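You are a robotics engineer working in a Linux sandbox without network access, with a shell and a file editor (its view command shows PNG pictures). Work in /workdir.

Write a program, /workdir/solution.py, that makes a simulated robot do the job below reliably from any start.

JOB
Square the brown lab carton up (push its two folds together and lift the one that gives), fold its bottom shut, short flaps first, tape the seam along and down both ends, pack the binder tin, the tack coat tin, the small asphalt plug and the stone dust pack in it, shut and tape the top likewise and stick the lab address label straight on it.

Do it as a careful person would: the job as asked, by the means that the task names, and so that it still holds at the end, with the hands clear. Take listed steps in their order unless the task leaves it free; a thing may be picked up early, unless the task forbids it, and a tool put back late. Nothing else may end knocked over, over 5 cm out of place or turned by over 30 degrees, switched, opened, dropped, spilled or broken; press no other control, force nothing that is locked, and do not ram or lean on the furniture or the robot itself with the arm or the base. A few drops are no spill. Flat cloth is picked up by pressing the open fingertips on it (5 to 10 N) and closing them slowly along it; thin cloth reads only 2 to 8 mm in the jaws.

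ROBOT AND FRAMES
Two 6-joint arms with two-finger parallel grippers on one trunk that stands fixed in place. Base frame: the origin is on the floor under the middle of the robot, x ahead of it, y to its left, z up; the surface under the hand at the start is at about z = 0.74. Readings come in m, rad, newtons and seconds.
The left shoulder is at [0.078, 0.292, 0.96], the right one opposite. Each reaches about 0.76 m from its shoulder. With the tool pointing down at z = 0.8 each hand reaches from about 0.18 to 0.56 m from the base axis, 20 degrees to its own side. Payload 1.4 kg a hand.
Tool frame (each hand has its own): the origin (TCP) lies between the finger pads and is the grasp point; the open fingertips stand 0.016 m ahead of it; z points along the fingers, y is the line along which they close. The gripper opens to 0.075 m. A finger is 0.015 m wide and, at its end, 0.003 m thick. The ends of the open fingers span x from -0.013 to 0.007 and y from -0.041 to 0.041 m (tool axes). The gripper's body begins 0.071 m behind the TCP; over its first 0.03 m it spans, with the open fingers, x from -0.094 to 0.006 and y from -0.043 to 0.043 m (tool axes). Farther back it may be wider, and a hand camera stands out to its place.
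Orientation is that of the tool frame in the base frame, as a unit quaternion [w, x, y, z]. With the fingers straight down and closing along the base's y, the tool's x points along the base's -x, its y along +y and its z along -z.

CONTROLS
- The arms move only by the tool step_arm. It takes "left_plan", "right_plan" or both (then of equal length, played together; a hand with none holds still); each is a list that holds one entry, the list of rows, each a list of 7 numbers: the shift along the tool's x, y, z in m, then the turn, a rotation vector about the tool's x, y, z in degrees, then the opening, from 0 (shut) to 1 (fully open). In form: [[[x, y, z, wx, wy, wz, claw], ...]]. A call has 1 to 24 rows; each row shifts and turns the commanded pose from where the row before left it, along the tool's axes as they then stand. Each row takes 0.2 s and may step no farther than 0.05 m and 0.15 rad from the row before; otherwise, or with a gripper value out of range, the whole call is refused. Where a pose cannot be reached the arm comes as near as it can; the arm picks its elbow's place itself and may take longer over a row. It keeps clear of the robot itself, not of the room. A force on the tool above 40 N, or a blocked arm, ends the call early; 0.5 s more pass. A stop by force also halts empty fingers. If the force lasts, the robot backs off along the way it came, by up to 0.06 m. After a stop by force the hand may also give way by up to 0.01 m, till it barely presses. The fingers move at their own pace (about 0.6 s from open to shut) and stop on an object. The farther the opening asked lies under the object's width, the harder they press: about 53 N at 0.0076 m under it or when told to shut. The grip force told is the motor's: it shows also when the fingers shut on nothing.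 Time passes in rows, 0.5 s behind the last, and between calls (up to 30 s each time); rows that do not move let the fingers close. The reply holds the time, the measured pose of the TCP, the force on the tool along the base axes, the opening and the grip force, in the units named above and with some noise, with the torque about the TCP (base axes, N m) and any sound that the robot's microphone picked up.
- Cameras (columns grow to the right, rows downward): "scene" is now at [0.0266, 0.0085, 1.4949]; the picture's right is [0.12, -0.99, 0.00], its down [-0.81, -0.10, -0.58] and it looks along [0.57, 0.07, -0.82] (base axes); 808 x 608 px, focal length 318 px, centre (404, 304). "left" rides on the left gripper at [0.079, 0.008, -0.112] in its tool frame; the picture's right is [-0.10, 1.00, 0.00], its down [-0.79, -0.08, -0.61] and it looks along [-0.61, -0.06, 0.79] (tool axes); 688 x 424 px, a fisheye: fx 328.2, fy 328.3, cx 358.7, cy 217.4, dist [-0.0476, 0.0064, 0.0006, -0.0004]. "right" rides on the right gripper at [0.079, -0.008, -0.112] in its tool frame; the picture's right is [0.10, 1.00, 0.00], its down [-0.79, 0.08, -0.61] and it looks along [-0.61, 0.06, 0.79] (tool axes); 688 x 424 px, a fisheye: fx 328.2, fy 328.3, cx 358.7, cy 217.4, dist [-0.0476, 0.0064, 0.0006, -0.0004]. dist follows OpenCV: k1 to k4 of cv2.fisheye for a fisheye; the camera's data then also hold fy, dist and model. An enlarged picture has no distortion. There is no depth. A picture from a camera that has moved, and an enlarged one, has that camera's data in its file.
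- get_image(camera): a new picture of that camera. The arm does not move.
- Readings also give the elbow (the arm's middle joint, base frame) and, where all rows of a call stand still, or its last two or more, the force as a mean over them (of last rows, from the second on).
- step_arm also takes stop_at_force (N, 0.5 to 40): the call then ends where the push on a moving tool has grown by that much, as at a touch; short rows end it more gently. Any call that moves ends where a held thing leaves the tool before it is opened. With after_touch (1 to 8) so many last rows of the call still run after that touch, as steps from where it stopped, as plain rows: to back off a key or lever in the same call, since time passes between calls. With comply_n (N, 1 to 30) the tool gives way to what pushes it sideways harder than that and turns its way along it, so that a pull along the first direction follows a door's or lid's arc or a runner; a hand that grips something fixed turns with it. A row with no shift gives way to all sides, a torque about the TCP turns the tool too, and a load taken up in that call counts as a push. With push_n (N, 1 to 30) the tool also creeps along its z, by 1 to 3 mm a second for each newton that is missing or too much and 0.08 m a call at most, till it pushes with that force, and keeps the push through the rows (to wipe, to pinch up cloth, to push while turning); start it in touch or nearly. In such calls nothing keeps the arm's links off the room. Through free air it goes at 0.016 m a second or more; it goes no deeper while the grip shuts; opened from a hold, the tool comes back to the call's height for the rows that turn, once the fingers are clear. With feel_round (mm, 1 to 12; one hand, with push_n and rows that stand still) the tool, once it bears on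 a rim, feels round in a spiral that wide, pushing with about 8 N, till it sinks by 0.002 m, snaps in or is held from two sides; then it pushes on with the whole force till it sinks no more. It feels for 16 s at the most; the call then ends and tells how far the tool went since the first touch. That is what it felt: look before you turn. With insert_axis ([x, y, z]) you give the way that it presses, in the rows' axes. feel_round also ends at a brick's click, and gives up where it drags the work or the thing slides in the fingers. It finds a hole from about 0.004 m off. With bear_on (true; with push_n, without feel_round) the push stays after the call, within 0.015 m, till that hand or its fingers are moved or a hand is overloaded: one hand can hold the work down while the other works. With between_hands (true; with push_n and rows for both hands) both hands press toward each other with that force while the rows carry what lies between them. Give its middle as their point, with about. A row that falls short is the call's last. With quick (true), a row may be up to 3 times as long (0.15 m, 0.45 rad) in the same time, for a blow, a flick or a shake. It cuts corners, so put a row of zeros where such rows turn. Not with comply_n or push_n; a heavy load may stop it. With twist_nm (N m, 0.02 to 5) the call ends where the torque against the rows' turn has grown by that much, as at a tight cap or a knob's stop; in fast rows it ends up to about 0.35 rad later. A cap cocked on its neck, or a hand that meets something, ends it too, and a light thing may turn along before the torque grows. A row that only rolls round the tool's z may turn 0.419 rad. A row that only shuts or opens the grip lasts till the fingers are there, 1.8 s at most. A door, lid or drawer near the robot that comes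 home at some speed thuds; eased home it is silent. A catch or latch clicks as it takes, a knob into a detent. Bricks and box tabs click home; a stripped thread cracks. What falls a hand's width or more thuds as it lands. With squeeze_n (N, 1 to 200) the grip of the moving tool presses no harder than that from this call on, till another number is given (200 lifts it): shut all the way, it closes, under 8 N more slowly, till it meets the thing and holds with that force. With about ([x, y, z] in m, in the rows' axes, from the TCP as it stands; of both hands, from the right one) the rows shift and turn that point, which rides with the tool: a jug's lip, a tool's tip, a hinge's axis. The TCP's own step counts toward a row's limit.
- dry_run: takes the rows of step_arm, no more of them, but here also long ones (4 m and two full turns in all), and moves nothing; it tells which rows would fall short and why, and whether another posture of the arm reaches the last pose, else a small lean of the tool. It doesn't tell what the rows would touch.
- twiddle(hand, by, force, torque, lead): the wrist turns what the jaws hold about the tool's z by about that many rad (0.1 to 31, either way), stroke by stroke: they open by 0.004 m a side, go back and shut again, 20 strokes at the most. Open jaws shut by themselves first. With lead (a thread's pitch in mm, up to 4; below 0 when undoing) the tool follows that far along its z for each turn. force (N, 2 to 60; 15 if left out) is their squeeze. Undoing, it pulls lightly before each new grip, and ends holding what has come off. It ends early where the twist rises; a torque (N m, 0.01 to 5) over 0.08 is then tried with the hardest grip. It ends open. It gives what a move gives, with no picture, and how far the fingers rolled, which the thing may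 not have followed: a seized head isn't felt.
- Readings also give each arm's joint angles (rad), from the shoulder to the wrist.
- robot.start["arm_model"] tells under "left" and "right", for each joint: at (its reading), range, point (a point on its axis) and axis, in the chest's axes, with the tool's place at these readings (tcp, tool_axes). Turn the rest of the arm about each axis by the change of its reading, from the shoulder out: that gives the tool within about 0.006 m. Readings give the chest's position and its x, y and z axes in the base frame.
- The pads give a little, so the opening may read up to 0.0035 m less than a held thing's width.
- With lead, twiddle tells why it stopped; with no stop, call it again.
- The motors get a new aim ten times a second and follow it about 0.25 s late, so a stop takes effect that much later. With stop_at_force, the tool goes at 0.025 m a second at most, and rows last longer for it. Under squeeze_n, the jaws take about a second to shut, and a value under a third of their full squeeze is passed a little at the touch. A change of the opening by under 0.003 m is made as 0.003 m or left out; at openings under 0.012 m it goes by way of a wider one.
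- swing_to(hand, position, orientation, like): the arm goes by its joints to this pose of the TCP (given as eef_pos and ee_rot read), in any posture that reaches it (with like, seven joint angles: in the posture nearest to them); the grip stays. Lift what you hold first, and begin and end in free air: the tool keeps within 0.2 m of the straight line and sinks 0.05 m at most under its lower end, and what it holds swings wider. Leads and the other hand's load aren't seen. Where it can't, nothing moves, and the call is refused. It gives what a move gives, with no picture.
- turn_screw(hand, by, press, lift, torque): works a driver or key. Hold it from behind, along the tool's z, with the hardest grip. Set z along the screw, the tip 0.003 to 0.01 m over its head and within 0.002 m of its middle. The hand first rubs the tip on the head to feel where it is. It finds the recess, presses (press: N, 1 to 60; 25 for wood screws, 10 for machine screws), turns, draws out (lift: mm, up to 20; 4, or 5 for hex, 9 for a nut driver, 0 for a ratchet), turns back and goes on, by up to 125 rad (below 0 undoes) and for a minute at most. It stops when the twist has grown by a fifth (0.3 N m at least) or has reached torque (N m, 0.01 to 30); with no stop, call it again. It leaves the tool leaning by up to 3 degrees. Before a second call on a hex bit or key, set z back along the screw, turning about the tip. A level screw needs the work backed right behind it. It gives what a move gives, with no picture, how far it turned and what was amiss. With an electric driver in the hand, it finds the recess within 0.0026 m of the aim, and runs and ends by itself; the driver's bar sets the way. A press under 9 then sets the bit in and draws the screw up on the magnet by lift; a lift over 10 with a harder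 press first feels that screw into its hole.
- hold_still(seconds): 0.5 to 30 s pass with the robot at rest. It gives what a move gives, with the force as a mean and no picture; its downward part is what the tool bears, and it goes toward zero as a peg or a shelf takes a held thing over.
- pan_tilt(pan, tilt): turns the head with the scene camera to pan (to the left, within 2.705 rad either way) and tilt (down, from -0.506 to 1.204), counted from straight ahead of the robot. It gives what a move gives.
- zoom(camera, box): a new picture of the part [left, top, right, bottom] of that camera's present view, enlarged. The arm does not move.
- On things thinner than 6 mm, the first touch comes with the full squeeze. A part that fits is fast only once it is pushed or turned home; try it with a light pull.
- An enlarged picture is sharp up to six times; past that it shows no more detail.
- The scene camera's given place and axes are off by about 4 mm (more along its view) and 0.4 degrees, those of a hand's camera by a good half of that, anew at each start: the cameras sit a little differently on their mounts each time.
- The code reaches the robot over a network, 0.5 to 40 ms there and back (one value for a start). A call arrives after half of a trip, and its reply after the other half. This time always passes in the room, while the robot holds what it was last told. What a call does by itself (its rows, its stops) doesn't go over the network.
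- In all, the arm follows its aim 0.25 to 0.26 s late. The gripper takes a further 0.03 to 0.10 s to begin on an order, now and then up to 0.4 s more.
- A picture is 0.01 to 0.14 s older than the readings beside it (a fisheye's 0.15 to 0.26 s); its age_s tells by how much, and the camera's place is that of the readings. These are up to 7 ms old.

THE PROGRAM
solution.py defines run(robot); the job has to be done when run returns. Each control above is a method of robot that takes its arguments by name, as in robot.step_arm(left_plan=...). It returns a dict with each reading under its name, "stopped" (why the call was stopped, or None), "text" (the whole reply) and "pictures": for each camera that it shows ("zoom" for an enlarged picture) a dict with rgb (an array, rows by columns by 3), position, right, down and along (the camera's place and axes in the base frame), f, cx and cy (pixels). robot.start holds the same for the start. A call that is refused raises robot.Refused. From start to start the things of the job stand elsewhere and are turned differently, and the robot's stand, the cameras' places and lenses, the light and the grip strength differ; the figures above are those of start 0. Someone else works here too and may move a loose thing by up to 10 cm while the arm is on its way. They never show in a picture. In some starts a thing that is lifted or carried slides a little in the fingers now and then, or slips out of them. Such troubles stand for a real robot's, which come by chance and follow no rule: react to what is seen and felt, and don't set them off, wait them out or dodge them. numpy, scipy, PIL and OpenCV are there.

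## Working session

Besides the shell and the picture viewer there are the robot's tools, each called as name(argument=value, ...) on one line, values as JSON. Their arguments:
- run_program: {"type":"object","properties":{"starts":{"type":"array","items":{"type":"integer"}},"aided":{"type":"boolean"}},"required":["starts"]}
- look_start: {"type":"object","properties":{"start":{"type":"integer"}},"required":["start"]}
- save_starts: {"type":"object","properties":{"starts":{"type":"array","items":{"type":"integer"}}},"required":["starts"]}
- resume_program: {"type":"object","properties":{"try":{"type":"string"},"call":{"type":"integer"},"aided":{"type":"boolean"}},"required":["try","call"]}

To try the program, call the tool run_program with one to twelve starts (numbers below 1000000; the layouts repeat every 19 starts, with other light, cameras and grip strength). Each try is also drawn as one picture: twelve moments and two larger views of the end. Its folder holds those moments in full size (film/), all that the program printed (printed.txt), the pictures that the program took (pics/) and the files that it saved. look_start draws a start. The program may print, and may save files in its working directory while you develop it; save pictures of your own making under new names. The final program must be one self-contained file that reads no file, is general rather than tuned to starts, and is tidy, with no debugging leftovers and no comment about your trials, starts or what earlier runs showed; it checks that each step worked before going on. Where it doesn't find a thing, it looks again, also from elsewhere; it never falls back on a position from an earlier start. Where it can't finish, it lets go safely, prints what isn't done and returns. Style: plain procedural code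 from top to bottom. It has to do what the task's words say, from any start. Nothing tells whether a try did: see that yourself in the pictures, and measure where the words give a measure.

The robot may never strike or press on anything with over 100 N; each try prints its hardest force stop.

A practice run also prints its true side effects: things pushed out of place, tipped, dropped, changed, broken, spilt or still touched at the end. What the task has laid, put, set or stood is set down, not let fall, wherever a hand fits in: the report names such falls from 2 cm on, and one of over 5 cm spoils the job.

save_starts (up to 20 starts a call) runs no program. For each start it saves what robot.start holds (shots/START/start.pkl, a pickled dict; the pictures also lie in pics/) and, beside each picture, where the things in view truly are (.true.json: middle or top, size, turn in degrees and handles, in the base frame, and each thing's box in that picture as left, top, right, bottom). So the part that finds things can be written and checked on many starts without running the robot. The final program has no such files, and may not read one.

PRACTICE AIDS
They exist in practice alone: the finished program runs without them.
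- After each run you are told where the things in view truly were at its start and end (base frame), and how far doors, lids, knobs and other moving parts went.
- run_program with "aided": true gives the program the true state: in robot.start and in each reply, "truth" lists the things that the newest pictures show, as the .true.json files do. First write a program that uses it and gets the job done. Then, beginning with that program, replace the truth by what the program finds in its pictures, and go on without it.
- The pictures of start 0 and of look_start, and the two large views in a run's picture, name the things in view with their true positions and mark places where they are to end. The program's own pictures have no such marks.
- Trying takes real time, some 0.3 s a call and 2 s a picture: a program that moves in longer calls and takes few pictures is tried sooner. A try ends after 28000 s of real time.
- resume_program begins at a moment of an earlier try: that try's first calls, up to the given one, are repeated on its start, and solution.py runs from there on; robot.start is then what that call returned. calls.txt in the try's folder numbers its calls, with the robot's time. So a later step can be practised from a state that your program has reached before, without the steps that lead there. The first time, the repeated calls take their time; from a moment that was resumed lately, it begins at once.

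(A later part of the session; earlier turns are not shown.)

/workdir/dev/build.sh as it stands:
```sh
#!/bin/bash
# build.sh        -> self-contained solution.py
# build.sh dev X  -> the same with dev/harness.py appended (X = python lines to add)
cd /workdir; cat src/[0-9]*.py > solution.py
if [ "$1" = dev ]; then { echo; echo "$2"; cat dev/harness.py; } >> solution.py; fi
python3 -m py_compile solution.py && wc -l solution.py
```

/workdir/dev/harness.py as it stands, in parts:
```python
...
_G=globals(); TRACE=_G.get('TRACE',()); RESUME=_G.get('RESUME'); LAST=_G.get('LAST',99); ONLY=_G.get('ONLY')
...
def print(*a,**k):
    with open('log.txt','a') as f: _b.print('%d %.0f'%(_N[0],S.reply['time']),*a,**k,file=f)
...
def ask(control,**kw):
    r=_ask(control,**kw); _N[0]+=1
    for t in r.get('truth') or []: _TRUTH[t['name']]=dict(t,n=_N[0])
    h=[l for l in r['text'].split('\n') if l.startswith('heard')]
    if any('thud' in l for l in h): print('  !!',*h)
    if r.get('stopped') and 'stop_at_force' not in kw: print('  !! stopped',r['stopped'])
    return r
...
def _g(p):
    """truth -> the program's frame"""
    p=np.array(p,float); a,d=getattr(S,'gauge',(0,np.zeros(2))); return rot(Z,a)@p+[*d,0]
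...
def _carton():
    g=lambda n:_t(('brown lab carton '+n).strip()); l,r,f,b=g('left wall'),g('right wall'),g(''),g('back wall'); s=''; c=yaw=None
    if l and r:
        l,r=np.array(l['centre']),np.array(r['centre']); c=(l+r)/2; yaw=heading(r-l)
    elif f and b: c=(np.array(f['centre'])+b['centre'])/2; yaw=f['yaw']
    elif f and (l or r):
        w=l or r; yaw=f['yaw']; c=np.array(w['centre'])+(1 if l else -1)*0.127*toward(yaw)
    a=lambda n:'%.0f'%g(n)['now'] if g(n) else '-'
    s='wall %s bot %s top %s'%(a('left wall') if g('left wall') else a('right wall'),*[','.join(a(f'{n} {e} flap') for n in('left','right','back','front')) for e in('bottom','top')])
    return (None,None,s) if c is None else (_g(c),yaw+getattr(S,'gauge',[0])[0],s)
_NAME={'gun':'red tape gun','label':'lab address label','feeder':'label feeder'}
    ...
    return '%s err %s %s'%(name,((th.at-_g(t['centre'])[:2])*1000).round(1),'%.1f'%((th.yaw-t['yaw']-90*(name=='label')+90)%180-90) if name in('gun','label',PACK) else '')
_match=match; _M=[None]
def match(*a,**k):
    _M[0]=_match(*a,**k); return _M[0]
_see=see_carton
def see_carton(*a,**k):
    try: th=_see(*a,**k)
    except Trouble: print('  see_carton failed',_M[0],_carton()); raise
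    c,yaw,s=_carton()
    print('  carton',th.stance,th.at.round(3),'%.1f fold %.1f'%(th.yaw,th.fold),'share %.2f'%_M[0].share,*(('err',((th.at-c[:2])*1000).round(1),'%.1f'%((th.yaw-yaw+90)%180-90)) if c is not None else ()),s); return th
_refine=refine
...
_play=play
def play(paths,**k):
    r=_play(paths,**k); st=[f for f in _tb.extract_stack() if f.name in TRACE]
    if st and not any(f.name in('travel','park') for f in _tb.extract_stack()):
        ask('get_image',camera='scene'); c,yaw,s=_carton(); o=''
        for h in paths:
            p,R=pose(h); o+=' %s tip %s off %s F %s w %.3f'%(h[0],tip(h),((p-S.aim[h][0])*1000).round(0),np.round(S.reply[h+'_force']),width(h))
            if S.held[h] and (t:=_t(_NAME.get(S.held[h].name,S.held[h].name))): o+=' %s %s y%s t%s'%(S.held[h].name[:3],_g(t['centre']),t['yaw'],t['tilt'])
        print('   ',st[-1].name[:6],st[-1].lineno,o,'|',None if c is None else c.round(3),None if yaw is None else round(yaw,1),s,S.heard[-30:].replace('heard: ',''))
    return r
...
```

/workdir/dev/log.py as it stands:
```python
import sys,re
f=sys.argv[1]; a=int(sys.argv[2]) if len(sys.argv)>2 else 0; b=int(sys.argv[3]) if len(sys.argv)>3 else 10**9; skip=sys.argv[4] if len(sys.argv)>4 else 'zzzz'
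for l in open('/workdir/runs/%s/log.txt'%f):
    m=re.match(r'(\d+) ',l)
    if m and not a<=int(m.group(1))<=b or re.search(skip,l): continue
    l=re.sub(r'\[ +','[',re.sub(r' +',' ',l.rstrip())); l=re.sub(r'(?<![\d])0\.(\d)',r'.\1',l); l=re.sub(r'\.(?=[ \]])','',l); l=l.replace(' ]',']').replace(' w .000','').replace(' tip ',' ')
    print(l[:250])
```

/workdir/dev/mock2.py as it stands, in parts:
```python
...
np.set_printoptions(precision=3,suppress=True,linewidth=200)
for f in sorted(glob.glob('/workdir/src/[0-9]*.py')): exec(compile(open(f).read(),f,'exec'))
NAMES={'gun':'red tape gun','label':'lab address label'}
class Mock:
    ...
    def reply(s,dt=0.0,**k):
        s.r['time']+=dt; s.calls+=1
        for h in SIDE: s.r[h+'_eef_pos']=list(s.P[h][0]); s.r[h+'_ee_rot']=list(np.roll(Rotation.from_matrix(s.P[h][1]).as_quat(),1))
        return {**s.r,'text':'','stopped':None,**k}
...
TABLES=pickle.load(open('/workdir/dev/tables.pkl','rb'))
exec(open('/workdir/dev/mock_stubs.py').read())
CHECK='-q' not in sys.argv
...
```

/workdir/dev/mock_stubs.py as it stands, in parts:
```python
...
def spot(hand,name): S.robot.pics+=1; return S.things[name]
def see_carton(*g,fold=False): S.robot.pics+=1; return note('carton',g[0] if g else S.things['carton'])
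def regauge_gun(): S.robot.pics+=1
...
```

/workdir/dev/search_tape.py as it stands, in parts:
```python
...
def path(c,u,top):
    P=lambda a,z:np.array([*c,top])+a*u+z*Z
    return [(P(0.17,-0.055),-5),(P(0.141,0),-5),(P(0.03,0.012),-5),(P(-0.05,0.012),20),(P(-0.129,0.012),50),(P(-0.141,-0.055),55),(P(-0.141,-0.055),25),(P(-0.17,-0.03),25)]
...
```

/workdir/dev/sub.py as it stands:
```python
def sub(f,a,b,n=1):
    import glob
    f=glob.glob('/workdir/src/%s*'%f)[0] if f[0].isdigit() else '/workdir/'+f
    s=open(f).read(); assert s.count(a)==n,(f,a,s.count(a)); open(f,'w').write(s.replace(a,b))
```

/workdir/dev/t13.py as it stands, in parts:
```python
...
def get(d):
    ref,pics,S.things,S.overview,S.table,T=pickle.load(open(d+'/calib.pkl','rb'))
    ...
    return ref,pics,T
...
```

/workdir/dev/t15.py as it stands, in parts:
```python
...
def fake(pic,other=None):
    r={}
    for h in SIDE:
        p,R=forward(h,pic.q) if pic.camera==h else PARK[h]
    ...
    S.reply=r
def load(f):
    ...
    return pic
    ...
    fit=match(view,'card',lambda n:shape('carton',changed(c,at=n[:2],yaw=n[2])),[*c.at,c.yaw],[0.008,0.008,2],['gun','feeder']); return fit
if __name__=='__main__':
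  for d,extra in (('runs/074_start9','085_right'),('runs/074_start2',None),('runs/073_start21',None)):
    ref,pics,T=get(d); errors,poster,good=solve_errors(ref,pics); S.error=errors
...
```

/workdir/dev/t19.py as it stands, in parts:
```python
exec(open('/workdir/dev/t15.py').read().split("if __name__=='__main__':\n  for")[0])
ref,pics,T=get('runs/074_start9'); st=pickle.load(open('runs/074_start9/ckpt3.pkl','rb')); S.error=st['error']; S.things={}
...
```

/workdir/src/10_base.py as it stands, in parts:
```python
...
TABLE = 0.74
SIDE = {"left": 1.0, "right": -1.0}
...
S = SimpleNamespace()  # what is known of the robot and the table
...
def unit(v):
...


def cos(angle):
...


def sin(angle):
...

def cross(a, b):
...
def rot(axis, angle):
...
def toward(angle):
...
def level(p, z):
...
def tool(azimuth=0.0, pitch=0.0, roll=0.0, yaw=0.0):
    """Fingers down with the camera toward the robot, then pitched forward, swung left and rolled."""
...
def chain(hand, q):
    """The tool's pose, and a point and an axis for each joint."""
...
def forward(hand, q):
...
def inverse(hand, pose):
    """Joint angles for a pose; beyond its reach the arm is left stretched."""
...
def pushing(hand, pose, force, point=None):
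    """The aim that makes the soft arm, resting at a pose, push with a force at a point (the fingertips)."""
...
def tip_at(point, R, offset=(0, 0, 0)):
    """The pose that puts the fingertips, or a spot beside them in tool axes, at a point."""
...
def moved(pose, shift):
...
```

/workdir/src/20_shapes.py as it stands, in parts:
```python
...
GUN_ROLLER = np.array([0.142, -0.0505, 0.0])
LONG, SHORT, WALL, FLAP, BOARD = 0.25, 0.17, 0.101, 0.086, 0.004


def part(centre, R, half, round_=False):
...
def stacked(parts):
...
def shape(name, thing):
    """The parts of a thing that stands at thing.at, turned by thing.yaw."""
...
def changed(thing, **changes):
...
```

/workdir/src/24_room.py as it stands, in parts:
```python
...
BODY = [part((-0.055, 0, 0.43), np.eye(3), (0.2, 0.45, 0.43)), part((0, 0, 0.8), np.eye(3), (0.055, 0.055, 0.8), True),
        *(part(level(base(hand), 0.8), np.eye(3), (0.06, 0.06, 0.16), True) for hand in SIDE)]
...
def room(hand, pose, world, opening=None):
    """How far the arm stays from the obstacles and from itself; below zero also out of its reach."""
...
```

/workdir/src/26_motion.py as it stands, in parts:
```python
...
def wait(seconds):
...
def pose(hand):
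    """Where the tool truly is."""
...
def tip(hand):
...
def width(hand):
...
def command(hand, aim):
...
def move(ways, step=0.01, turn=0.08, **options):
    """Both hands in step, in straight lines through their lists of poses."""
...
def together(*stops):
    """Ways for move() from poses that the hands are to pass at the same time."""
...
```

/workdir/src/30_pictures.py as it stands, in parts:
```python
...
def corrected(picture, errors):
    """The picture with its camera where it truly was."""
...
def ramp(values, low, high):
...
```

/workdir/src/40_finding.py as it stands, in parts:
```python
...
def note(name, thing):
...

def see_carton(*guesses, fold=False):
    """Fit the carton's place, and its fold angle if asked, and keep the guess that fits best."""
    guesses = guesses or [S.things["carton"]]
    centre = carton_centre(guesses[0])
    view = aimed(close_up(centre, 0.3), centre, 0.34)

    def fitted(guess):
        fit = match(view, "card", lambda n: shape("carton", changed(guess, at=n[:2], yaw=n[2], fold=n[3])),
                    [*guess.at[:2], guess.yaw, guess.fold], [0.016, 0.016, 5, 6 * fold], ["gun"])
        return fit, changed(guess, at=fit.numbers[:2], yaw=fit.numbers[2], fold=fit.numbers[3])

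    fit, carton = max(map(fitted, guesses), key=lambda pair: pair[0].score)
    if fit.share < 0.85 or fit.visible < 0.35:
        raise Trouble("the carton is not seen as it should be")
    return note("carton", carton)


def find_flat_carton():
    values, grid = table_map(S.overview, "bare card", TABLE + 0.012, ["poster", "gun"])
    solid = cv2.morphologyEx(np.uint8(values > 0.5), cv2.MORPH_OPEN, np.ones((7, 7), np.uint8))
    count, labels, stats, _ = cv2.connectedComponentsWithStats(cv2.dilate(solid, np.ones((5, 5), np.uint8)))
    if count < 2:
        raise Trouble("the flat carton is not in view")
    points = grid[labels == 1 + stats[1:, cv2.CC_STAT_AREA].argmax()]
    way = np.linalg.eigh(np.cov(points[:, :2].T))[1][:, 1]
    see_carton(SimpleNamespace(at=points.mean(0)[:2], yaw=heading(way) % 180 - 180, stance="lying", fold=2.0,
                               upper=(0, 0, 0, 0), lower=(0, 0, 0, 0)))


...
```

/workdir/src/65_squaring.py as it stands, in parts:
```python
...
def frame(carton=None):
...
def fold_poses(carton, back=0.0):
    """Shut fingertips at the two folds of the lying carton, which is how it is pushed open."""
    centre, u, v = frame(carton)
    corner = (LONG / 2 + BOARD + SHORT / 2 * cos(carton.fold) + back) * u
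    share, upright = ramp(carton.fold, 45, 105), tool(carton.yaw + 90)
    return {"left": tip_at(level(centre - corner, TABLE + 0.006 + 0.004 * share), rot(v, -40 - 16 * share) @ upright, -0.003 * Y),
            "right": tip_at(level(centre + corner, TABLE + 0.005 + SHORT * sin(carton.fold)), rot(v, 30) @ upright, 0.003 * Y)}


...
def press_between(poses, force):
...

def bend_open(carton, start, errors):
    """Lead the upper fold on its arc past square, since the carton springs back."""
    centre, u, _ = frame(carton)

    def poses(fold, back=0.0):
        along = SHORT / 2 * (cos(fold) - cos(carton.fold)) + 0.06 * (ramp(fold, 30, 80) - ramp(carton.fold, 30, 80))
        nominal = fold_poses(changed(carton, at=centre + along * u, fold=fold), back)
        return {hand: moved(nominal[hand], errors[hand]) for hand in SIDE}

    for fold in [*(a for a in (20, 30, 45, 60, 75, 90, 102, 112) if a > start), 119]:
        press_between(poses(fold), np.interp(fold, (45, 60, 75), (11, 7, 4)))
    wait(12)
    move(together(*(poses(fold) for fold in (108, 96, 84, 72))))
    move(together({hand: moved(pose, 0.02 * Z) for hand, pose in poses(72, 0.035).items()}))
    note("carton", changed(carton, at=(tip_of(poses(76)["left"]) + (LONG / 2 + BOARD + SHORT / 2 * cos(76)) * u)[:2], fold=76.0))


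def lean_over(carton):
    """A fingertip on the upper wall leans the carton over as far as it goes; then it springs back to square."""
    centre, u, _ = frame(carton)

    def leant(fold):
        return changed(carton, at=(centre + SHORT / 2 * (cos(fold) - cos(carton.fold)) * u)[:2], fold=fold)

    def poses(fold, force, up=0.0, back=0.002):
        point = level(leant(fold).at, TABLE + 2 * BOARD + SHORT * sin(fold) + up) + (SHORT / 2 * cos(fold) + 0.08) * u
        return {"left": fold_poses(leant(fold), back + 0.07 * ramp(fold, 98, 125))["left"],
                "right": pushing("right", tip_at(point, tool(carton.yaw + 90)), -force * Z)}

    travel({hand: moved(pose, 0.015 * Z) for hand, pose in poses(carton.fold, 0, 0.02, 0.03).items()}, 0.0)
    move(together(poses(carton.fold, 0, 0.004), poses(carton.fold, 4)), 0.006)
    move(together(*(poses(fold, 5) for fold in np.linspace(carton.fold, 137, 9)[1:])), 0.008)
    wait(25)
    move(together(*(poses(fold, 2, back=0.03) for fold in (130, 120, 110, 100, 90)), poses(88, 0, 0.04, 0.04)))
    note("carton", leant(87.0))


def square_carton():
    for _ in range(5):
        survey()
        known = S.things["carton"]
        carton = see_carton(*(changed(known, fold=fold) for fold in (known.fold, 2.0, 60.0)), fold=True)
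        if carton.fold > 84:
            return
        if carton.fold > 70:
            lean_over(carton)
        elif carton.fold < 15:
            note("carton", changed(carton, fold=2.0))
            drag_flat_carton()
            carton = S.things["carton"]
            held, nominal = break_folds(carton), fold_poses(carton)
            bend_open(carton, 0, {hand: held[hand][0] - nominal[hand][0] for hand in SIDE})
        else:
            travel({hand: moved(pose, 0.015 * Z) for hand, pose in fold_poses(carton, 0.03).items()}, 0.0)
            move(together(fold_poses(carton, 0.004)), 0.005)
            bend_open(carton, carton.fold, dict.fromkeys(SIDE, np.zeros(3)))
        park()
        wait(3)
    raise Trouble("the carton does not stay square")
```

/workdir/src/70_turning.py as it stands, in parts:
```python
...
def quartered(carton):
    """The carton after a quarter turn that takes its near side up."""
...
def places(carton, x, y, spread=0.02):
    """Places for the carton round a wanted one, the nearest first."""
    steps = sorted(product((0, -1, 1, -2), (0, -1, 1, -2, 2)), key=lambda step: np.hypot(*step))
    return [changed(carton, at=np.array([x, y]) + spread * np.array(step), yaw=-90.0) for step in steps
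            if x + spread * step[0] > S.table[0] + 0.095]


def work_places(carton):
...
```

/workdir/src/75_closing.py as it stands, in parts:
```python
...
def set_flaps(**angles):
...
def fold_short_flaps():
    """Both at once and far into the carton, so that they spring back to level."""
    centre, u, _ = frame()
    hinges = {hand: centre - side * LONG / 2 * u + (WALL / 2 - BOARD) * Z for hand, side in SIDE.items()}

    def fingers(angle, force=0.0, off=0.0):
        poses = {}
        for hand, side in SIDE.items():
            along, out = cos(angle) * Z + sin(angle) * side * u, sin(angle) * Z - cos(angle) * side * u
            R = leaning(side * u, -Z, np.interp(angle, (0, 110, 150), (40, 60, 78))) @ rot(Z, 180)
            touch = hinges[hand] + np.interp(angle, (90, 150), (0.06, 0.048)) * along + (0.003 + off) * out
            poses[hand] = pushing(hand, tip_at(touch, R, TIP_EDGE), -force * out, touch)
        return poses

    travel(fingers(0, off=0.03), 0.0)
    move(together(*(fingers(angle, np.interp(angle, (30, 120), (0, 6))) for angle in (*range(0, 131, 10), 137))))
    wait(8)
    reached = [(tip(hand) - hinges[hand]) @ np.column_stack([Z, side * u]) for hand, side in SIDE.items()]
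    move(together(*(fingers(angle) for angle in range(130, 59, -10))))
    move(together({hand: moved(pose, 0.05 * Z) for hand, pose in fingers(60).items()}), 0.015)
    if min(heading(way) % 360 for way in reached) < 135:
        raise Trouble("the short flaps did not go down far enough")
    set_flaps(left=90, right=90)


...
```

run_program(starts=[9,2], aided=true)

```text
start 9: the program ran to its end; ended at 253 s after 178 calls; force stops 0; side effects: none; picture: runs/075_start9/film.png
truly, at the start (base frame, m): binder tin middle [0.692, 0.063, 0.758], turned -178.0 degrees; brown lab carton inside top [0.415, 0.135, 0.828], turned -90.0 degrees; tack coat tin middle [0.658, -0.103, 0.758], turned 163.0 degrees; small asphalt plug middle [0.718, -0.337, 0.759], turned -10.0 degrees; stone dust pack middle [0.635, 0.306, 0.757], turned -151.0 degrees; lab address label middle [0.455, 0.38, 0.815], turned -90.0 degrees; brown lab carton back bottom flap middle [0.366, -0.035, 0.752], turned to 0.0 degrees (shut 90.0, open 0.0); brown lab carton back wall middle [0.46, -0.035, 0.752], turned to 178.0 degrees (shut 90.0, open 0.0); brown lab carton left bottom flap middle [0.37, 0.175, 0.749], turned to 0.0 degrees (shut 90.0, open 0.0); brown lab carton front bottom flap middle [0.366, 0.135, 0.742], turned to 0.0 degrees (shut 90.0, open 0.0); brown lab carton left wall middle [0.46, 0.175, 0.749], turned to 2.0 degrees (shut 90.0, open 0.0); label feeder middle [0.481, 0.38, 0.777], turned -90.0 degrees; brown lab carton back top flap middle [0.554, -0.035, 0.752], turned to 0.0 degrees (shut 90.0, open 0.0); red tape gun middle [0.466, -0.271, 0.769], turned 10.0 degrees; brown lab carton left top flap middle [0.55, 0.175, 0.749], turned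 to 0.0 degrees (shut 90.0, open 0.0); brown lab carton front top flap middle [0.554, 0.135, 0.742], turned to 0.0 degrees (shut 90.0, open 0.0)
truly, at the end (base frame, m): brown lab carton middle [0.271, -0.1, 0.876], turned -76.0 degrees; binder tin middle [0.692, 0.063, 0.758], turned -178.0 degrees; brown lab carton inside top [0.355, -0.078, 0.921], turned -76.0 degrees; tack coat tin middle [0.658, -0.103, 0.758], turned 163.0 degrees; small asphalt plug middle [0.718, -0.337, 0.759], turned -10.0 degrees; stone dust pack middle [0.635, 0.306, 0.757], turned -151.0 degrees; lab address label middle [0.455, 0.38, 0.815], turned -90.0 degrees; red tape gun middle [0.386, -0.583, 0.769], turned 37.0 degrees; brown lab carton right bottom flap middle [0.389, -0.223, 0.966], turned to 0.0 degrees (shut 90.0, open 0.0); brown lab carton right wall middle [0.389, -0.223, 0.876], turned to 74.6 degrees (shut 90.0, open 0.0); label feeder middle [0.481, 0.38, 0.777], turned -90.0 degrees; brown lab carton right top flap middle [0.389, -0.223, 0.787], turned to 0.0 degrees (shut 90.0, open 0.0); brown lab carton front bottom flap middle [0.272, -0.1, 0.97], turned to 0.7 degrees (shut 90.0, open 0.0)
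truly, parts that move: brown lab carton back bottom flap turns from 90 (shut) to 0 (open) degrees: 0 at the start, 0 to 0 on the way, 0 at the end; brown lab carton back wall turns from 90 (shut) to 0 (open) degrees: 178 at the start, 45 to 178 on the way, 105.4 at the end; brown lab carton left bottom flap turns from 90 (shut) to 0 (open) degrees: 0 at the start, 0 to 0 on the way, -0 at the end; brown lab carton front bottom flap turns from 90 (shut) to 0 (open) degrees: 0 at the start, 0 to 0.8 on the way, 0.7 at the end; brown lab carton left wall turns from 90 (shut) to 0 (open) degrees: 2 at the start, 2 to 135 on the way, 74.6 at the end; brown lab carton back top flap turns from 90 (shut) to 0 (open) degrees: 0 at the start, -0.1 to 0 on the way, 0 at the end; brown lab carton left top flap turns from 90 (shut) to 0 (open) degrees: 0 at the start, 0 to 3.1 on the way, 1.1 at the end; brown lab carton front top flap turns from 90 (shut) to 0 (open) degrees: 0 at the start, 0 to 0 on the way, 0 at the end
FAILED stand it bottom up

start 2: the program ran to its end; ended at 572 s after 321 calls; force stops 2, the hardest at 40 N; side effects: none; picture: runs/075_start2/film.png
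truly, at the start (base frame, m): binder tin middle [0.487, 0.138, 0.758], turned 17.0 degrees; brown lab carton inside top [0.265, 0.185, 0.828], turned -90.0 degrees; tack coat tin middle [0.569, -0.209, 0.758], turned -170.0 degrees; small asphalt plug middle [0.502, 0.033, 0.759], turned -97.0 degrees; stone dust pack middle [0.525, 0.234, 0.757], turned -141.0 degrees; lab address label middle [0.305, 0.43, 0.815], turned -90.0 degrees; red tape gun middle [0.316, -0.221, 0.769], turned 10.0 degrees; brown lab carton left wall middle [0.31, 0.225, 0.749], turned to 2.0 degrees (shut 90.0, open 0.0); brown lab carton left bottom flap middle [0.22, 0.225, 0.749], turned to 0.0 degrees (shut 90.0, open 0.0); label feeder middle [0.331, 0.43, 0.777], turned -90.0 degrees; brown lab carton front bottom flap middle [0.216, 0.185, 0.742], turned to 0.0 degrees (shut 90.0, open 0.0); brown lab carton left top flap middle [0.4, 0.225, 0.749], turned to 0.0 degrees (shut 90.0, open 0.0); brown lab carton front top flap middle [0.404, 0.185, 0.742], turned to 0.0 degrees (shut 90.0, open 0.0); brown lab carton back wall middle [0.31, 0.015, 0.752], turned to 178.0 degrees (shut 90.0, open 0.0); brown lab carton back bottom flap middle [0.216, 0.015, 0.752], turned to 0.0 degrees (shut 90.0, open 0.0); brown lab carton back top flap middle [0.404, 0.015, 0.752], turned to 0.0 degrees (shut 90.0, open 0.0)
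truly, at the end (base frame, m): brown lab carton middle [0.321, -0.308, 0.742], turned -91.0 degrees; binder tin middle [0.487, 0.138, 0.758], turned 17.0 degrees; brown lab carton inside top [0.276, -0.308, 0.828], turned -91.0 degrees; tack coat tin middle [0.569, -0.209, 0.758], turned -170.0 degrees; small asphalt plug middle [0.506, 0.032, 0.759], turned -93.0 degrees; stone dust pack middle [0.525, 0.234, 0.757], turned -141.0 degrees; lab address label middle [0.305, 0.43, 0.815], turned -90.0 degrees; brown lab carton right bottom flap middle [0.23, -0.431, 0.829], turned to 0.3 degrees (shut 90.0, open 0.0); brown lab carton back bottom flap middle [0.227, -0.302, 0.915], turned to 0.0 degrees (shut 90.0, open 0.0); brown lab carton right wall middle [0.32, -0.432, 0.829], turned to 91.9 degrees (shut 90.0, open 0.0); brown lab carton back wall middle [0.321, -0.303, 0.915], turned to 88.1 degrees (shut 90.0, open 0.0); brown lab carton right top flap middle [0.41, -0.432, 0.828], turned to 1.3 degrees (shut 90.0, open 0.0); label feeder middle [0.331, 0.43, 0.777], turned -90.0 degrees; brown lab carton back top flap middle [0.415, -0.304, 0.915], turned to 0.0 degrees (shut 90.0, open 0.0); red tape gun middle [0.41, -0.535, 0.769], turned 44.0 degrees; brown lab carton front bottom flap middle [0.227, -0.307, 0.742], turned to 0.5 degrees (shut 90.0, open 0.0)
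truly, parts that move: brown lab carton left wall turns from 90 (shut) to 0 (open) degrees: 2 at the start, 2 to 135 on the way, 91.9 at the end; brown lab carton left bottom flap turns from 90 (shut) to 0 (open) degrees: 0 at the start, 0 to 0.1 on the way, 0.1 at the end; brown lab carton front bottom flap turns from 90 (shut) to 0 (open) degrees: 0 at the start, -0.3 to 0.6 on the way, 0.5 at the end; brown lab carton left top flap turns from 90 (shut) to 0 (open) degrees: 0 at the start, -0.3 to 0.4 on the way, 0.3 at the end; brown lab carton front top flap turns from 90 (shut) to 0 (open) degrees: 0 at the start, 0 to 1 on the way, 0.6 at the end; brown lab carton back wall turns from 90 (shut) to 0 (open) degrees: 178 at the start, 45 to 178 on the way, 88.1 at the end; brown lab carton back bottom flap turns from 90 (shut) to 0 (open) degrees: 0 at the start, 0 to 0 on the way, 0 at the end; brown lab carton back top flap turns from 90 (shut) to 0 (open) degrees: 0 at the start, 0 to 0 on the way, 0 at the end
FAILED stand it bottom up
```

```bash
cd /workdir; python3 dev/log.py 075_start9 56 1000 'seen scene' | sed 's/ bot .*top.*//' | cut -c1-200
```

```text
56 56 solved 20 [.4 .5 .8 -5.6 5.7 -.1] (array([0 , -.5, .6, -.3, -.5, -2]), array([-2., -1., 3., -1., 3., 1., 2., -3., -2])) (array([-0 , -.8, -.5, 3.9, -1.7, .9]), array([1., 0., -3., -1., 0., 1., -
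56 56 == step 2 find the things cpu 9
60 62 carton lying [.452 .048] -90.7 fold 2.0 share .98 wall -
67 62 gauge -.68 [-10.8 -2.6] [[2.0, 1.0], [1.0, -2.0], [-.0, -1.0], [.0, -.0], [-2.0, 3.0], [-.0, -2.0]]
67 62 == step 3 move the tape gun aside cpu 11
69 62 choose put the gun down [(.37 -.59 37) [[.383 -.301 .772] z[.2 .04 -.98]]] 14
72 69 seen right gun err [1.8 -3.5] -.2 share 1.00 vis .73
88 90 == step 4 square the carton up cpu 12
90 90 carton lying [.453 .048] -90.3 fold .3 share .99 wall -
92 90 carton lying [.452 .048] -90.8 fold 2.0 share .98 wall -
92 90 choose open the carton (.37 -.10 -90) 51
94 97 carton lying [.453 .048] -90.9 fold 2.0 share .99 err [2.9 -1.5] -.3 wall 2
96 99 drag_f 1358 l [.455 .157 .753] off [2 -1 9] F [-1 1 6] r [.45 -.061 .755] off [-0 1 11] F [-4 -2 7] | [.45 .049 .748] -90.7 wall 2
99 106 drag_f 1359 l [.381 .013 .755] off [9 3 11] F [3 1 2] r [.394 -.198 .754] off [21 12 10] F [2 2 4] | [.39 -.072 .747] -87.0 wall 2
101 107 drag_f 1361 l [.377 .005 .754] off [13 -2 10] F [3 -1 2] r [.381 -.207 .755] off [28 14 11] F [4 2 3] | [.383 -.081 .747] -88.9 wall 2
103 108 drag_f 1361 l [.375 .004 .754] off [16 -7 10] F [4 -3 2] r [.375 -.209 .755] off [29 14 11] F [-1 1 5] | [.38 -.083 .747] -89.8 wall 2
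105 108 drag_f 1361 l [.375 .005 .754] off [18 -12 10] F [6 -6 0] r [.374 -.21 .755] off [29 13 10] F [3 3 4] | [.38 -.083 .747] -90.0 wall 2
107 110 drag_f 1362 l [.371 .012 .796] off [-1 1 -4] F [-4 3 -2] r [.37 -.21 .797] off [-2 -0 -3] F [-1 -0 -0] | [.378 -.083 .747] -89.8 wall 2
110 115 carton lying [.38 -.084] -90.0 fold 2.0 share .98 err [2.3 -.9] -.2 wall 2
110 115 choose open the carton (.37 -.10 -90) 51
112 119 carton lying [.38 -.084] -90.0 fold 2.0 share .98 err [1.9 -.9] -.2 wall 2
143 171 carton lying [.377 -.093] -91.2 fold 77.0 share .96 err [2.9 -.9] -.6 wall 75
146 178 lean_o 1428 l [.378 .059 .748] off [-2 0 2] F [-2 1 2] r [.375 -.193 .912] off [-1 0 7] F [-3 -3 3] | [.375 -.093 .825] -90.9 wall 74
148 184 lean_o 1429 l [.38 .128 .747] off [-2 -1 -0] F [-2 -1 1] r [.376 -.04 .868] off [-2 -7 20] F [-4 -4 6] | [.375 -.025 .804] -90.2 wall 135
151 214 lean_o 1431 l [.378 .095 .745] off [-3 -2 -1] F [3 -0 -2] r [.374 -.159 .954] off [-1 1 -4] F [1 2 -2] | [.375 -.08 .828] -90.2 wall 94
156 222 carton lying [.378 -.081] -89.9 fold 94.8 share .95 err [1.6 -1.6] .7 wall 94
156 222 == step 5 stand it bottom up cpu 17
159 222 carton lying [.378 -.081] -89.9 fold 94.8 share .85 wall 94
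159 222 choose carry the carton [(.37 -.10 -90) [[0 .015] 62 44]] 21
162 232 carry_ 1529 l [.376 .048 .844] off [16 21 -14] F [0 11 -4] w .075 r [.379 -.212 .842] off [22 -23 -7] F [-2 -10 -4] w .075 | [.373 -.078 .829] -90.9 wall 90
165 242 carry_ 1531 l [.369 .021 .906] off [-12 14 -13] F [-2 7 -1] w .075 r [.396 -.228 .899] off [11 -21 -14] F [-2 -6 -1] w .075 | [.345 -.099 .897] -74.4 wall 72
167 243 carry_ 1533 l [.37 .021 .888] off [-10 15 -6] F [-2 8 3] w .075 r [.395 -.228 .88] off [10 -21 -8] F [7 -12 -1] w .075 | [.345 -.099 .88] -74.7 wall 72
169 246 carry_ 1535 l [.382 .068 .875] off [-1 -1 3] F [-1 -1 0] w .075 r [.384 -.269 .872] off [1 0 0] F [-3 2 1] w .075 | [.346 -.1 .876] -76.5 wall 75
172 250 see_carton failed namespace(numbers=array([.39 , -.108, -89.4 , 94.8]), score=18267.187283873558, share=.7979284875211788, visible=1.0) (array([.346, -.1 , .876]), np.float64(-76.4829756725501
172 250 turn_carton: the carton is not seen as it should be
174 250 see_carton failed namespace(numbers=array([.39 , -.108, -89.4 , 94.8]), score=18268.336049854755, share=.7979472233071526, visible=1.0) (array([.346, -.099, .876]), np.float64(-76.684177742790
174 250 turn_carton: the carton is not seen as it should be
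176 250 see_carton failed namespace(numbers=array([.39 , -.108, -89.4 , 94.8]), score=18269.900855898857, share=.797972744493898, visible=1.0) (array([.346, -.099, .876]), np.float64(-76.6841777427909
176 250 turn_carton: the carton is not seen as it should be
178 250 see_carton failed namespace(numbers=array([.39 , -.108, -89.4 , 94.8]), score=18269.561442553997, share=.7979672088357308, visible=1.0) (array([.346, -.099, .876]), np.float64(-76.684177742790
178 250 turn_carton: the carton is not seen as it should be
178 250 FAILED stand it bottom up
```

```bash
cd /workdir; python3 dev/log.py 075_start2 100 1000 'seen scene|drag_f|lean_o' | sed 's/ bot .*top.*//' | cut -c1-200 | head -40
```

```text
109 113 carton lying [.309 -.094] -91.4 fold 2.0 share .98 err [-1.7 -.3] .3 wall 2
109 113 choose open the carton (.31 -.10 -90) 20
111 118 carton lying [.31 -.094] -91.4 fold 2.0 share .98 err [-1.2 -.3] .3 wall 2
131 139 !! stopped stopped in row 3 (left hand): the force on the tool passed its limit at 40 N (the readings are from after the stop); the commanded pose is now the measured one
131 139 square_carton: the move was stopped: stopped in row 3 (left hand): the force on the tool passed its limit at 40 N (the readings are from after the stop); the commanded pose is now the measured
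138 146 carton lying [.333 -.085] -98.2 fold 8.7 share .91 err [8.8 8.2] -2.1 wall 14
141 146 carton lying [.335 -.089] -97.6 fold 2.0 share .99 err [10.9 4.2] -1.5 wall 14
141 146 choose open the carton (.31 -.10 -90) 20
143 152 carton lying [.325 -.099] -93.8 fold 2.0 share .99 err [5.5 -3.7] .9 wall 13
158 165 carton lying [.297 -.107] -86.0 fold 2.0 share .98 err [-1.1 .6] .1 wall 2
158 165 choose open the carton (.31 -.10 -90) 20
160 170 carton lying [.298 -.107] -86.0 fold 2.0 share .98 err [-.2 .6] .1 wall 2
180 191 !! stopped stopped in row 3 (left hand): the force on the tool passed its limit at 40 N (the readings are from after the stop); the commanded pose is now the measured one
180 191 square_carton: the move was stopped: stopped in row 3 (left hand): the force on the tool passed its limit at 40 N (the readings are from after the stop); the commanded pose is now the measured
186 198 carton lying [.33 -.126] -90.2 fold 15.6 share .94 err [24.3 -18.3] -7.8 wall 80
205 242 carton lying [.331 -.152] -92.7 fold 67.5 share .97 err [1.9 -.1] -.5 wall 66
220 281 carton lying [.33 -.176] -92.7 fold 59.6 share .97 err [2.7 .7] -.5 wall 58
236 322 carton lying [.329 -.209] -92.2 fold 41.0 share .98 err [2.9 -1.5] .9 wall 43
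253 365 carton lying [.328 -.246] -93.9 fold 66.5 share .97 err [3.6 -.9] .2 wall 66
265 407 square_carton: the carton does not stay square
267 407 carton lying [.326 -.272] -93.8 fold 57.0 share .97 err [2.9 -.4] .4 wall 56
283 450 carton lying [.324 -.305] -93.2 fold 36.0 share .96 err [4.4 -1.7] 1.0 wall 39
299 496 carton lying [.314 -.329] -90.5 fold 73.6 share .97 err [-1 .5] .6 wall 72
313 552 carton lying [.314 -.304] -91.0 fold 93.4 share .97 err [-.4 .3] .2 wall 92
313 552 == step 5 stand it bottom up cpu 30
315 552 carton lying [.314 -.304] -91.1 fold 93.4 share .86 err [-.4 .3] .0 wall 92
315 552 turn_carton: there is no room to carry the carton
317 552 carton lying [.314 -.304] -91.1 fold 93.4 share .86 err [-.4 .3] .0 wall 92
317 552 turn_carton: there is no room to carry the carton
319 552 carton lying [.314 -.304] -91.1 fold 93.4 share .86 err [-.4 .3] .0 wall 92
319 552 turn_carton: there is no room to carry the carton
321 552 carton lying [.314 -.304] -91.1 fold 93.4 share .86 err [-.4 .3] .0 wall 92
321 552 turn_carton: there is no room to carry the carton
321 552 FAILED stand it bottom up
```

```bash
cd /workdir; sed -n '124,134p' runs/075_start2/calls.txt | cut -c1-420; ls runs/075_start2/film | head -20
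```

```text
124 130.3 s step_arm
125 131.4 s step_arm
126 132.5 s step_arm
127 133.5 s step_arm
128 134.8 s step_arm
129 136.4 s step_arm
130 137.5 s step_arm
131 138.7 s step_arm
132 140.8 s step_arm
133 141.5 s swing_to
134 142.2 s swing_to
00_0s.png
01_48s.png
02_96s.png
03_113s.png
04_157s.png
05_242s.png
06_281s.png
07_365s.png
08_450s.png
09_511s.png
10_566s.png
11_572s.png
```

View /workdir/runs/075_start2/film.png

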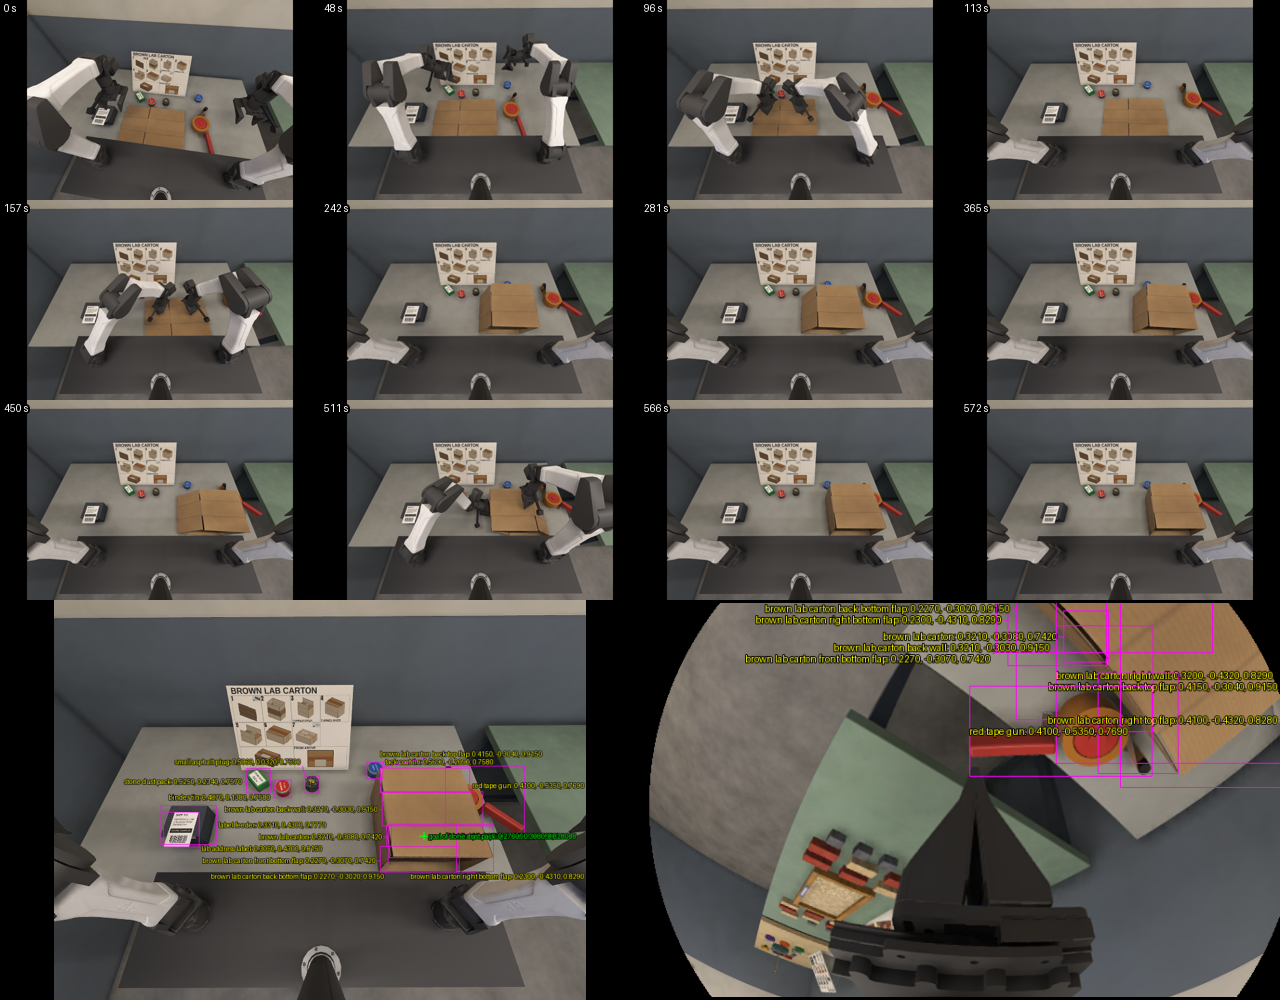

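```bash
cd /workdir; python3 - <<'E'
import glob,pickle,numpy as np
np.set_printoptions(precision=3,suppress=True,linewidth=200)
for f in sorted(glob.glob('/workdir/src/[0-9]*.py')): exec(compile(open(f).read(),f,'exec'))
for d,x in (('075_start2',0.31),('075_start9',0.38)):
  vars(S).update(pickle.load(open(f'runs/{d}/ckpt4.pkl','rb')))
  c=changed(S.things['carton'],at=np.array([x,-0.094]),yaw=-91.4); centre,u,_=frame(c)
  for fold,F in ((45,11),(60,7),(75,4),(90,4)):
    along = SHORT / 2 * (cos(fold) - cos(2)) + 0.06 * (ramp(fold, 30, 80))
    P=fold_poses(changed(c,at=centre+along*u,fold=fold))['left']; A=pushing('left',P,F*unit(u+0.3*Z)-Z); q=inverse('left',command('left',A))
    _,o,ax=chain('left',q); J=np.hstack([np.cross(ax,forward('left',q)[0]-o),ax]); G=np.linalg.inv(J)[:3]
    print(d,fold,q,'N per Nm',np.linalg.norm(G,axis=0).round(1),'room',{n:round(room('left',P,stacked(shape(n,t)),0),3) for n,t in S.things.items() if room('left',P,stacked(shape(n,t)),0)<0.05 and n!='carton'},round(room('left',P,stacked(BODY),0),3))
E
grep -n "131\|^130\|^129" runs/075_start2/log.txt | head -3
```

```text
075_start2 45 [-0.31   0.587  2.253 -0.031 -0.836 -0.387] N per Nm [3.1 4.2 4.7 6.  1.  4.4] room {'binder tin': np.float64(0.048)} 0.071
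075_start2 60 [-0.325  0.622  2.265 -0.1   -0.818 -0.422] N per Nm [3.1 4.2 4.7 5.9 1.1 4.3] room {'binder tin': np.float64(0.044)} 0.071
075_start2 75 [-0.345  0.661  2.277 -0.187 -0.82  -0.471] N per Nm [3.1 4.2 4.7 6.  1.2 4.3] room {'binder tin': np.float64(0.042)} 0.071
075_start2 90 [-0.338  0.694  2.287 -0.266 -0.881 -0.494] N per Nm [3.1 4.3 4.7 6.3 1.3 4.5] room {'binder tin': np.float64(0.041)} 0.071
075_start9 45 [-0.251  0.772  1.858  0.272 -0.861 -0.248] N per Nm [2.5 3.8 5.5 5.4 0.6 3.8] room {} 0.141
075_start9 60 [-0.257  0.8    1.87   0.214 -0.846 -0.274] N per Nm [2.5 3.8 5.4 5.3 0.6 3.7] room {} 0.141
075_start9 75 [-0.269  0.829  1.881  0.143 -0.852 -0.314] N per Nm [2.5 3.8 5.4 5.3 0.7 3.7] room {} 0.141
075_start9 90 [-0.264  0.852  1.891  0.082 -0.914 -0.332] N per Nm [2.6 3.8 5.4 5.6 0.8 4. ] room {} 0.141
41:131 139   !! stopped stopped in row 3 (left hand): the force on the tool passed its limit at 40 N (the readings are from after the stop); the commanded pose is now the measured one
42:131 139 square_carton: the move was stopped: stopped in row 3 (left hand): the force on the tool passed its limit at 40 N (the readings are from after the stop); the commanded pose is now the measured one
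```

```bash
cd /workdir; python3 - <<'E'
import sys; sys.path.insert(0,'dev')
from sub import sub
sub('40','''def see_carton(*guesses, fold=False):
    """Fit the carton's place, and its fold angle if asked, and keep the guess that fits best."""''','''def see_carton(*guesses):
    """Fit the carton's place, and its fold angle while no flaps hold it square; keep the guess that fits best."""''')
sub('40','''    def fitted(guess):
        fit = match(view, "card", lambda n: shape("carton", changed(guess, at=n[:2], yaw=n[2], fold=n[3])),
                    [*guess.at[:2], guess.yaw, guess.fold], [0.016, 0.016, 5, 6 * fold], ["gun"])
''','''    def fitted(guess):
        loose = guess.fold > FLAT and not any(guess.upper + guess.lower)
        fit = match(view, "card", lambda n: shape("carton", changed(guess, at=n[:2], yaw=n[2], fold=n[3])),
                    [*guess.at[:2], guess.yaw, guess.fold], [0.016, 0.016, 5, 6 * loose], ["gun"])
''')
sub('40','stance="lying", fold=2.0,','stance="lying", fold=FLAT,')
sub('20','''LONG, SHORT, WALL, FLAP, BOARD = 0.25, 0.17, 0.101, 0.086, 0.004
''','''LONG, SHORT, WALL, FLAP, BOARD = 0.25, 0.17, 0.101, 0.086, 0.004
FLAT = 2.0  # the angle between the walls of the carton as it comes
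''')
s=open('src/65_squaring.py').read()
a=s.index('def bend_open'); b=s.index('def lean_over')
s=s[:a]+'''def refolded(carton, fold, slide=0.0):
    """The lying carton opened to another angle about its left fold, and slid to the right."""
    along = SHORT / 2 * (cos(fold) - cos(carton.fold)) + slide
    return changed(carton, at=carton.at + along * toward(carton.yaw)[:2], fold=fold)


def bend_open(carton, errors):
    """Lead the upper fold on its arc past square, since the carton springs back. While it stands
    square it is pushed to the right, which gives the left hand room to lean away."""
    slide = np.clip(refolded(carton, 90).at[1] + 0.09, 0, 0.08)

    def poses(fold, share, back=0.0):
        nominal = fold_poses(refolded(carton, fold, share * slide), back)
        return {hand: moved(nominal[hand], errors[hand]) for hand in SIDE}

    for fold in (20, 30, 45, 60, 75, 88):
        if fold > carton.fold:
            press_between(poses(fold, 0), np.interp(fold, (45, 60, 75), (11, 7, 4)))
    for fold in (88, 100, 110, 119):
        press_between(poses(fold, 1), 4)
    wait(12)
    move(together(*(poses(fold, 1) for fold in (108, 96, 84, 74))))
    move(together({hand: moved(pose, 0.02 * Z) for hand, pose in poses(74, 1, 0.035).items()}))
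    note("carton", refolded(carton, 76.0, slide))


'''+s[b:]
open('src/65_squaring.py','w').write(s)
sub('65','''    centre, u, _ = frame(carton)

    def leant(fold):
        return changed(carton, at=(centre + SHORT / 2 * (cos(fold) - cos(carton.fold)) * u)[:2], fold=fold)

    def poses(fold, force, up=0.0, back=0.002):
        point = level(leant(fold).at, TABLE + 2 * BOARD + SHORT * sin(fold) + up) + (SHORT / 2 * cos(fold) + 0.08) * u
        return {"left": fold_poses(leant(fold), back + 0.07 * ramp(fold, 98, 125))["left"],''','''    def poses(fold, force, up=0.0, back=0.002):
        leant = refolded(carton, fold)
        point = level(leant.at, TABLE + 2 * BOARD + SHORT * sin(fold) + up) + (SHORT / 2 * cos(fold) + 0.08) * toward(carton.yaw)
        return {"left": fold_poses(leant, back + 0.07 * ramp(fold, 98, 125))["left"],''')
sub('65','note("carton", leant(87.0))','note("carton", refolded(carton, 90.0))')
sub('65','''    share, upright = ramp(carton.fold, 45, 105), tool(carton.yaw + 90)
    return {"left": tip_at(level(centre - corner, TABLE + 0.006 + 0.004 * share), rot(v, -40 - 16 * share) @ upright, -0.003 * Y),
            "right": tip_at(level(centre + corner, TABLE + 0.005 + SHORT * sin(carton.fold)), rot(v, 30) @ upright, 0.003 * Y)}''',
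'''    steep, upright = ramp(carton.fold, 55, 85), tool(carton.yaw + 90)
    low, high = TABLE + 0.006 + 0.007 * steep, TABLE + 0.005 + SHORT * sin(carton.fold) - 0.007 * steep
    return {"left": tip_at(level(centre - corner, low), rot(v, -40 - 18 * ramp(carton.fold, 88, 115)) @ upright, -0.003 * Y),
            "right": tip_at(level(centre + corner, high), rot(v, 30) @ upright, 0.003 * Y)}''')
sub('65','''        carton = see_carton(*(changed(known, fold=fold) for fold in (known.fold, 2.0, 60.0)), fold=True)''','''        carton = see_carton(known, *(refolded(known, fold) for fold in (FLAT, 30.0, 55.0, 80.0)))''')
sub('65','''        elif carton.fold < 15:
            note("carton", changed(carton, fold=2.0))''','''        elif carton.fold < 25:
            note("carton", refolded(carton, FLAT))''')
sub('65','bend_open(carton, 0, {hand','bend_open(carton, {hand')
sub('65','bend_open(carton, carton.fold, dict','bend_open(carton, dict')
sub('70','''    return [changed(carton, at=np.array([x, y]) + spread * np.array(step), yaw=-90.0) for''','''    return [changed(carton, at=np.array([x, y]) + spread * np.array(step), yaw=-90.0, fold=90.0) for''')
sub('75','''    set_flaps(left=90, right=90)
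''','''    note("carton", changed(S.things["carton"], fold=90.0))
    set_flaps(left=90, right=90)
''')
sub('dev/mock_stubs.py','def see_carton(*g,fold=False)','def see_carton(*g)')
# harness: chunked tracing
sub('dev/harness.py','''def play(paths,**k):
    r=_play(paths,**k); st=[f for f in _tb.extract_stack() if f.name in TRACE]
''','''FINE=_G.get('FINE',{})
def play(paths,**k):
    fine=[FINE[f.name] for f in _tb.extract_stack() if f.name in FINE]; n=max(map(len,paths.values()))
    if fine and n>fine[0] and not any(f.name in('travel','park') for f in _tb.extract_stack()):
        for i in range(0,n,fine[0]): play({h:p[i:i+fine[0]] or p[-1:] for h,p in paths.items()},**k)
        return
    try: r=_play(paths,**k)
    except Trouble:
        print('  !! at',[(f.name,f.lineno) for f in _tb.extract_stack()][-4:-1],*[(h,tip(h),S.reply[h+'_force']) for h in SIDE]); ask('get_image',camera='scene'); raise
    st=[f for f in _tb.extract_stack() if f.name in TRACE]
''')
sub('dev/harness.py',"""            p,R=pose(h); o+=' %s tip %s off %s F %s w %.3f'%(h[0],tip(h),((p-S.aim[h][0])*1000).round(0),np.round(S.reply[h+'_force']),width(h))
""","""            p,R=pose(h); o+=' %s tip %s off %s F %s w %.3f'%(h[0],tip(h),((p-S.aim[h][0])*1000).round(0),np.round(S.reply[h+'_force']),width(h))
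            if st[-1].name=='carry_carton': o=o[:o.rindex(' off')]+' y %s'%(R[:,1]*100).round(0)
""")
sub('dev/harness.py','''    return (None,None,s) if''','''    if l is not None and r is not None: s='L%s R%s '%(_g(l),_g(r))*('carry_carton' in FINE)+s
    return (None,None,s) if''')
sub('dev/harness.py','''    print('  carton',th.stance,th.at.round(3),'%.1f fold %.1f'%(th.yaw,th.fold),'share %.2f'%_M[0].share''','''    print('  carton',th.stance,th.at.round(3),'%.1f fold %.1f'%(th.yaw,th.fold),'share %.2f'%max(_MS[-max(1,len(a)):],key=lambda m:m.score).share''')
sub('dev/harness.py','''    _M[0]=_match(*a,**k); return _M[0]''','''    _M[0]=_match(*a,**k); _MS.append(_M[0]); return _M[0]''')
sub('dev/harness.py','''_match=match; _M=[None]''','''_match=match; _M=[None]; _MS=[]''')
sub('dev/harness.py','''print('  see_carton failed',_M[0],_carton())''','''print('  see_carton failed',max(_MS[-max(1,len(a)):],key=lambda m:m.score),_carton())''')
E
cat > dev/t20.py <<'E'
exec(open('/workdir/dev/t15.py').read().split("if __name__=='__main__':\n  for")[0])
def state(d,k):
    vars(S).update(pickle.load(open(f'{d}/ckpt{k}.pkl','rb')))
_m=match
def match(*a,**k):
    f=_m(*a,**k); print('   ',f.numbers,'%.0f %.2f %.2f'%(f.score,f.share,f.visible)); return f
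if __name__=='__main__':
    import os
    d='runs/075_start2'; state(d,4); L=sorted(glob.glob(d+'/pics/*_zoom.png'))
    def close_up(*a): return pic
    for f in L[17:30]: print(os.path.basename(f),end=' ')
    known=changed(S.things['carton'],at=np.array([0.298,-0.107]),yaw=-86.0)
    for f in sys.argv[1:]:
        pic=corrected(load(f),S.error); fake(pic); see_carton(known, *(refolded(known, fold) for fold in (FLAT, 30.0, 55.0, 80.0)))
    d='runs/075_start9'; state(d,5); pic=corrected(load(sorted(glob.glob(d+'/pics/*_zoom.png'))[-1][:-4]),S.error); fake(pic)
    g=[work_places(quartered(S.things['carton']))[0]]
    for _ in range(3): g.append(quartered(g[-1]))
    print(see_carton(*g))
E
grep -n zoom runs/075_start2/calls.txt | awk -F: '{print $2}' | awk '{printf "%s ",$1}'; echo; ls runs/075_start2/pics/*zoom.png | sed 's/.*\///;s/_zoom.png//' | tr '\n' ' '
```

```text
6 7 8 9 10 11 12 13 14 60 61 62 63 64 65 66 67 69 87 89 91 93 109 111 137 138 140 141 143 158 160 186 204 205 219 220 235 236 252 253 267 282 283 299 313 315 317 319 321 
006 007 008 009 010 011 012 013 014 069 070 071 072 073 074 075 076 078 100 102 104 107 124 126 156 157 159 160 162 177 179 208 229 230 246 247 264 265 283 284 299 315 316 333 348 350 352 354 356 
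```

```bash
cd /workdir; sed -i '/for f in L\[17:30\]/d' dev/t20.py; python3 dev/t20.py runs/075_start2/pics/208_zoom; dev/build.sh dev "RESUME=('075_start9',5); LAST=5; TRACE=('carry_carton',); FINE={'carry_carton':4}"
```

```text
    [  0.335  -0.133 -88.5     2.   ] 39014 1.00 1.00
    [  0.335  -0.133 -88.5     2.   ] 39014 1.00 1.00
    [  0.331  -0.126 -90.05   15.   ] 41752 0.99 1.00
    [  0.289  -0.111 -90.65   41.2  ] 38806 0.94 0.91
    [  0.288  -0.11  -90.7    42.2  ] 38761 0.94 0.90
    [  0.35   -0.103 -75.15   73.98 ] 26751 0.95 1.00
    [  0.4    -0.117 -85.95   72.78 ] 20718 0.80 1.00
    [  0.35   -0.103 -75.15   73.98 ] 26751 0.95 1.00
    [  0.4    -0.117 -85.95   72.78 ] 20718 0.80 1.00
namespace(at=array([ 0.35 , -0.103]), yaw=np.float64(-75.15), stance='on flaps', fold=np.float64(73.98000000000002), upper=(0, 0, 0, 0), lower=(0, 0, 0, 0))
1893 solution.py
```

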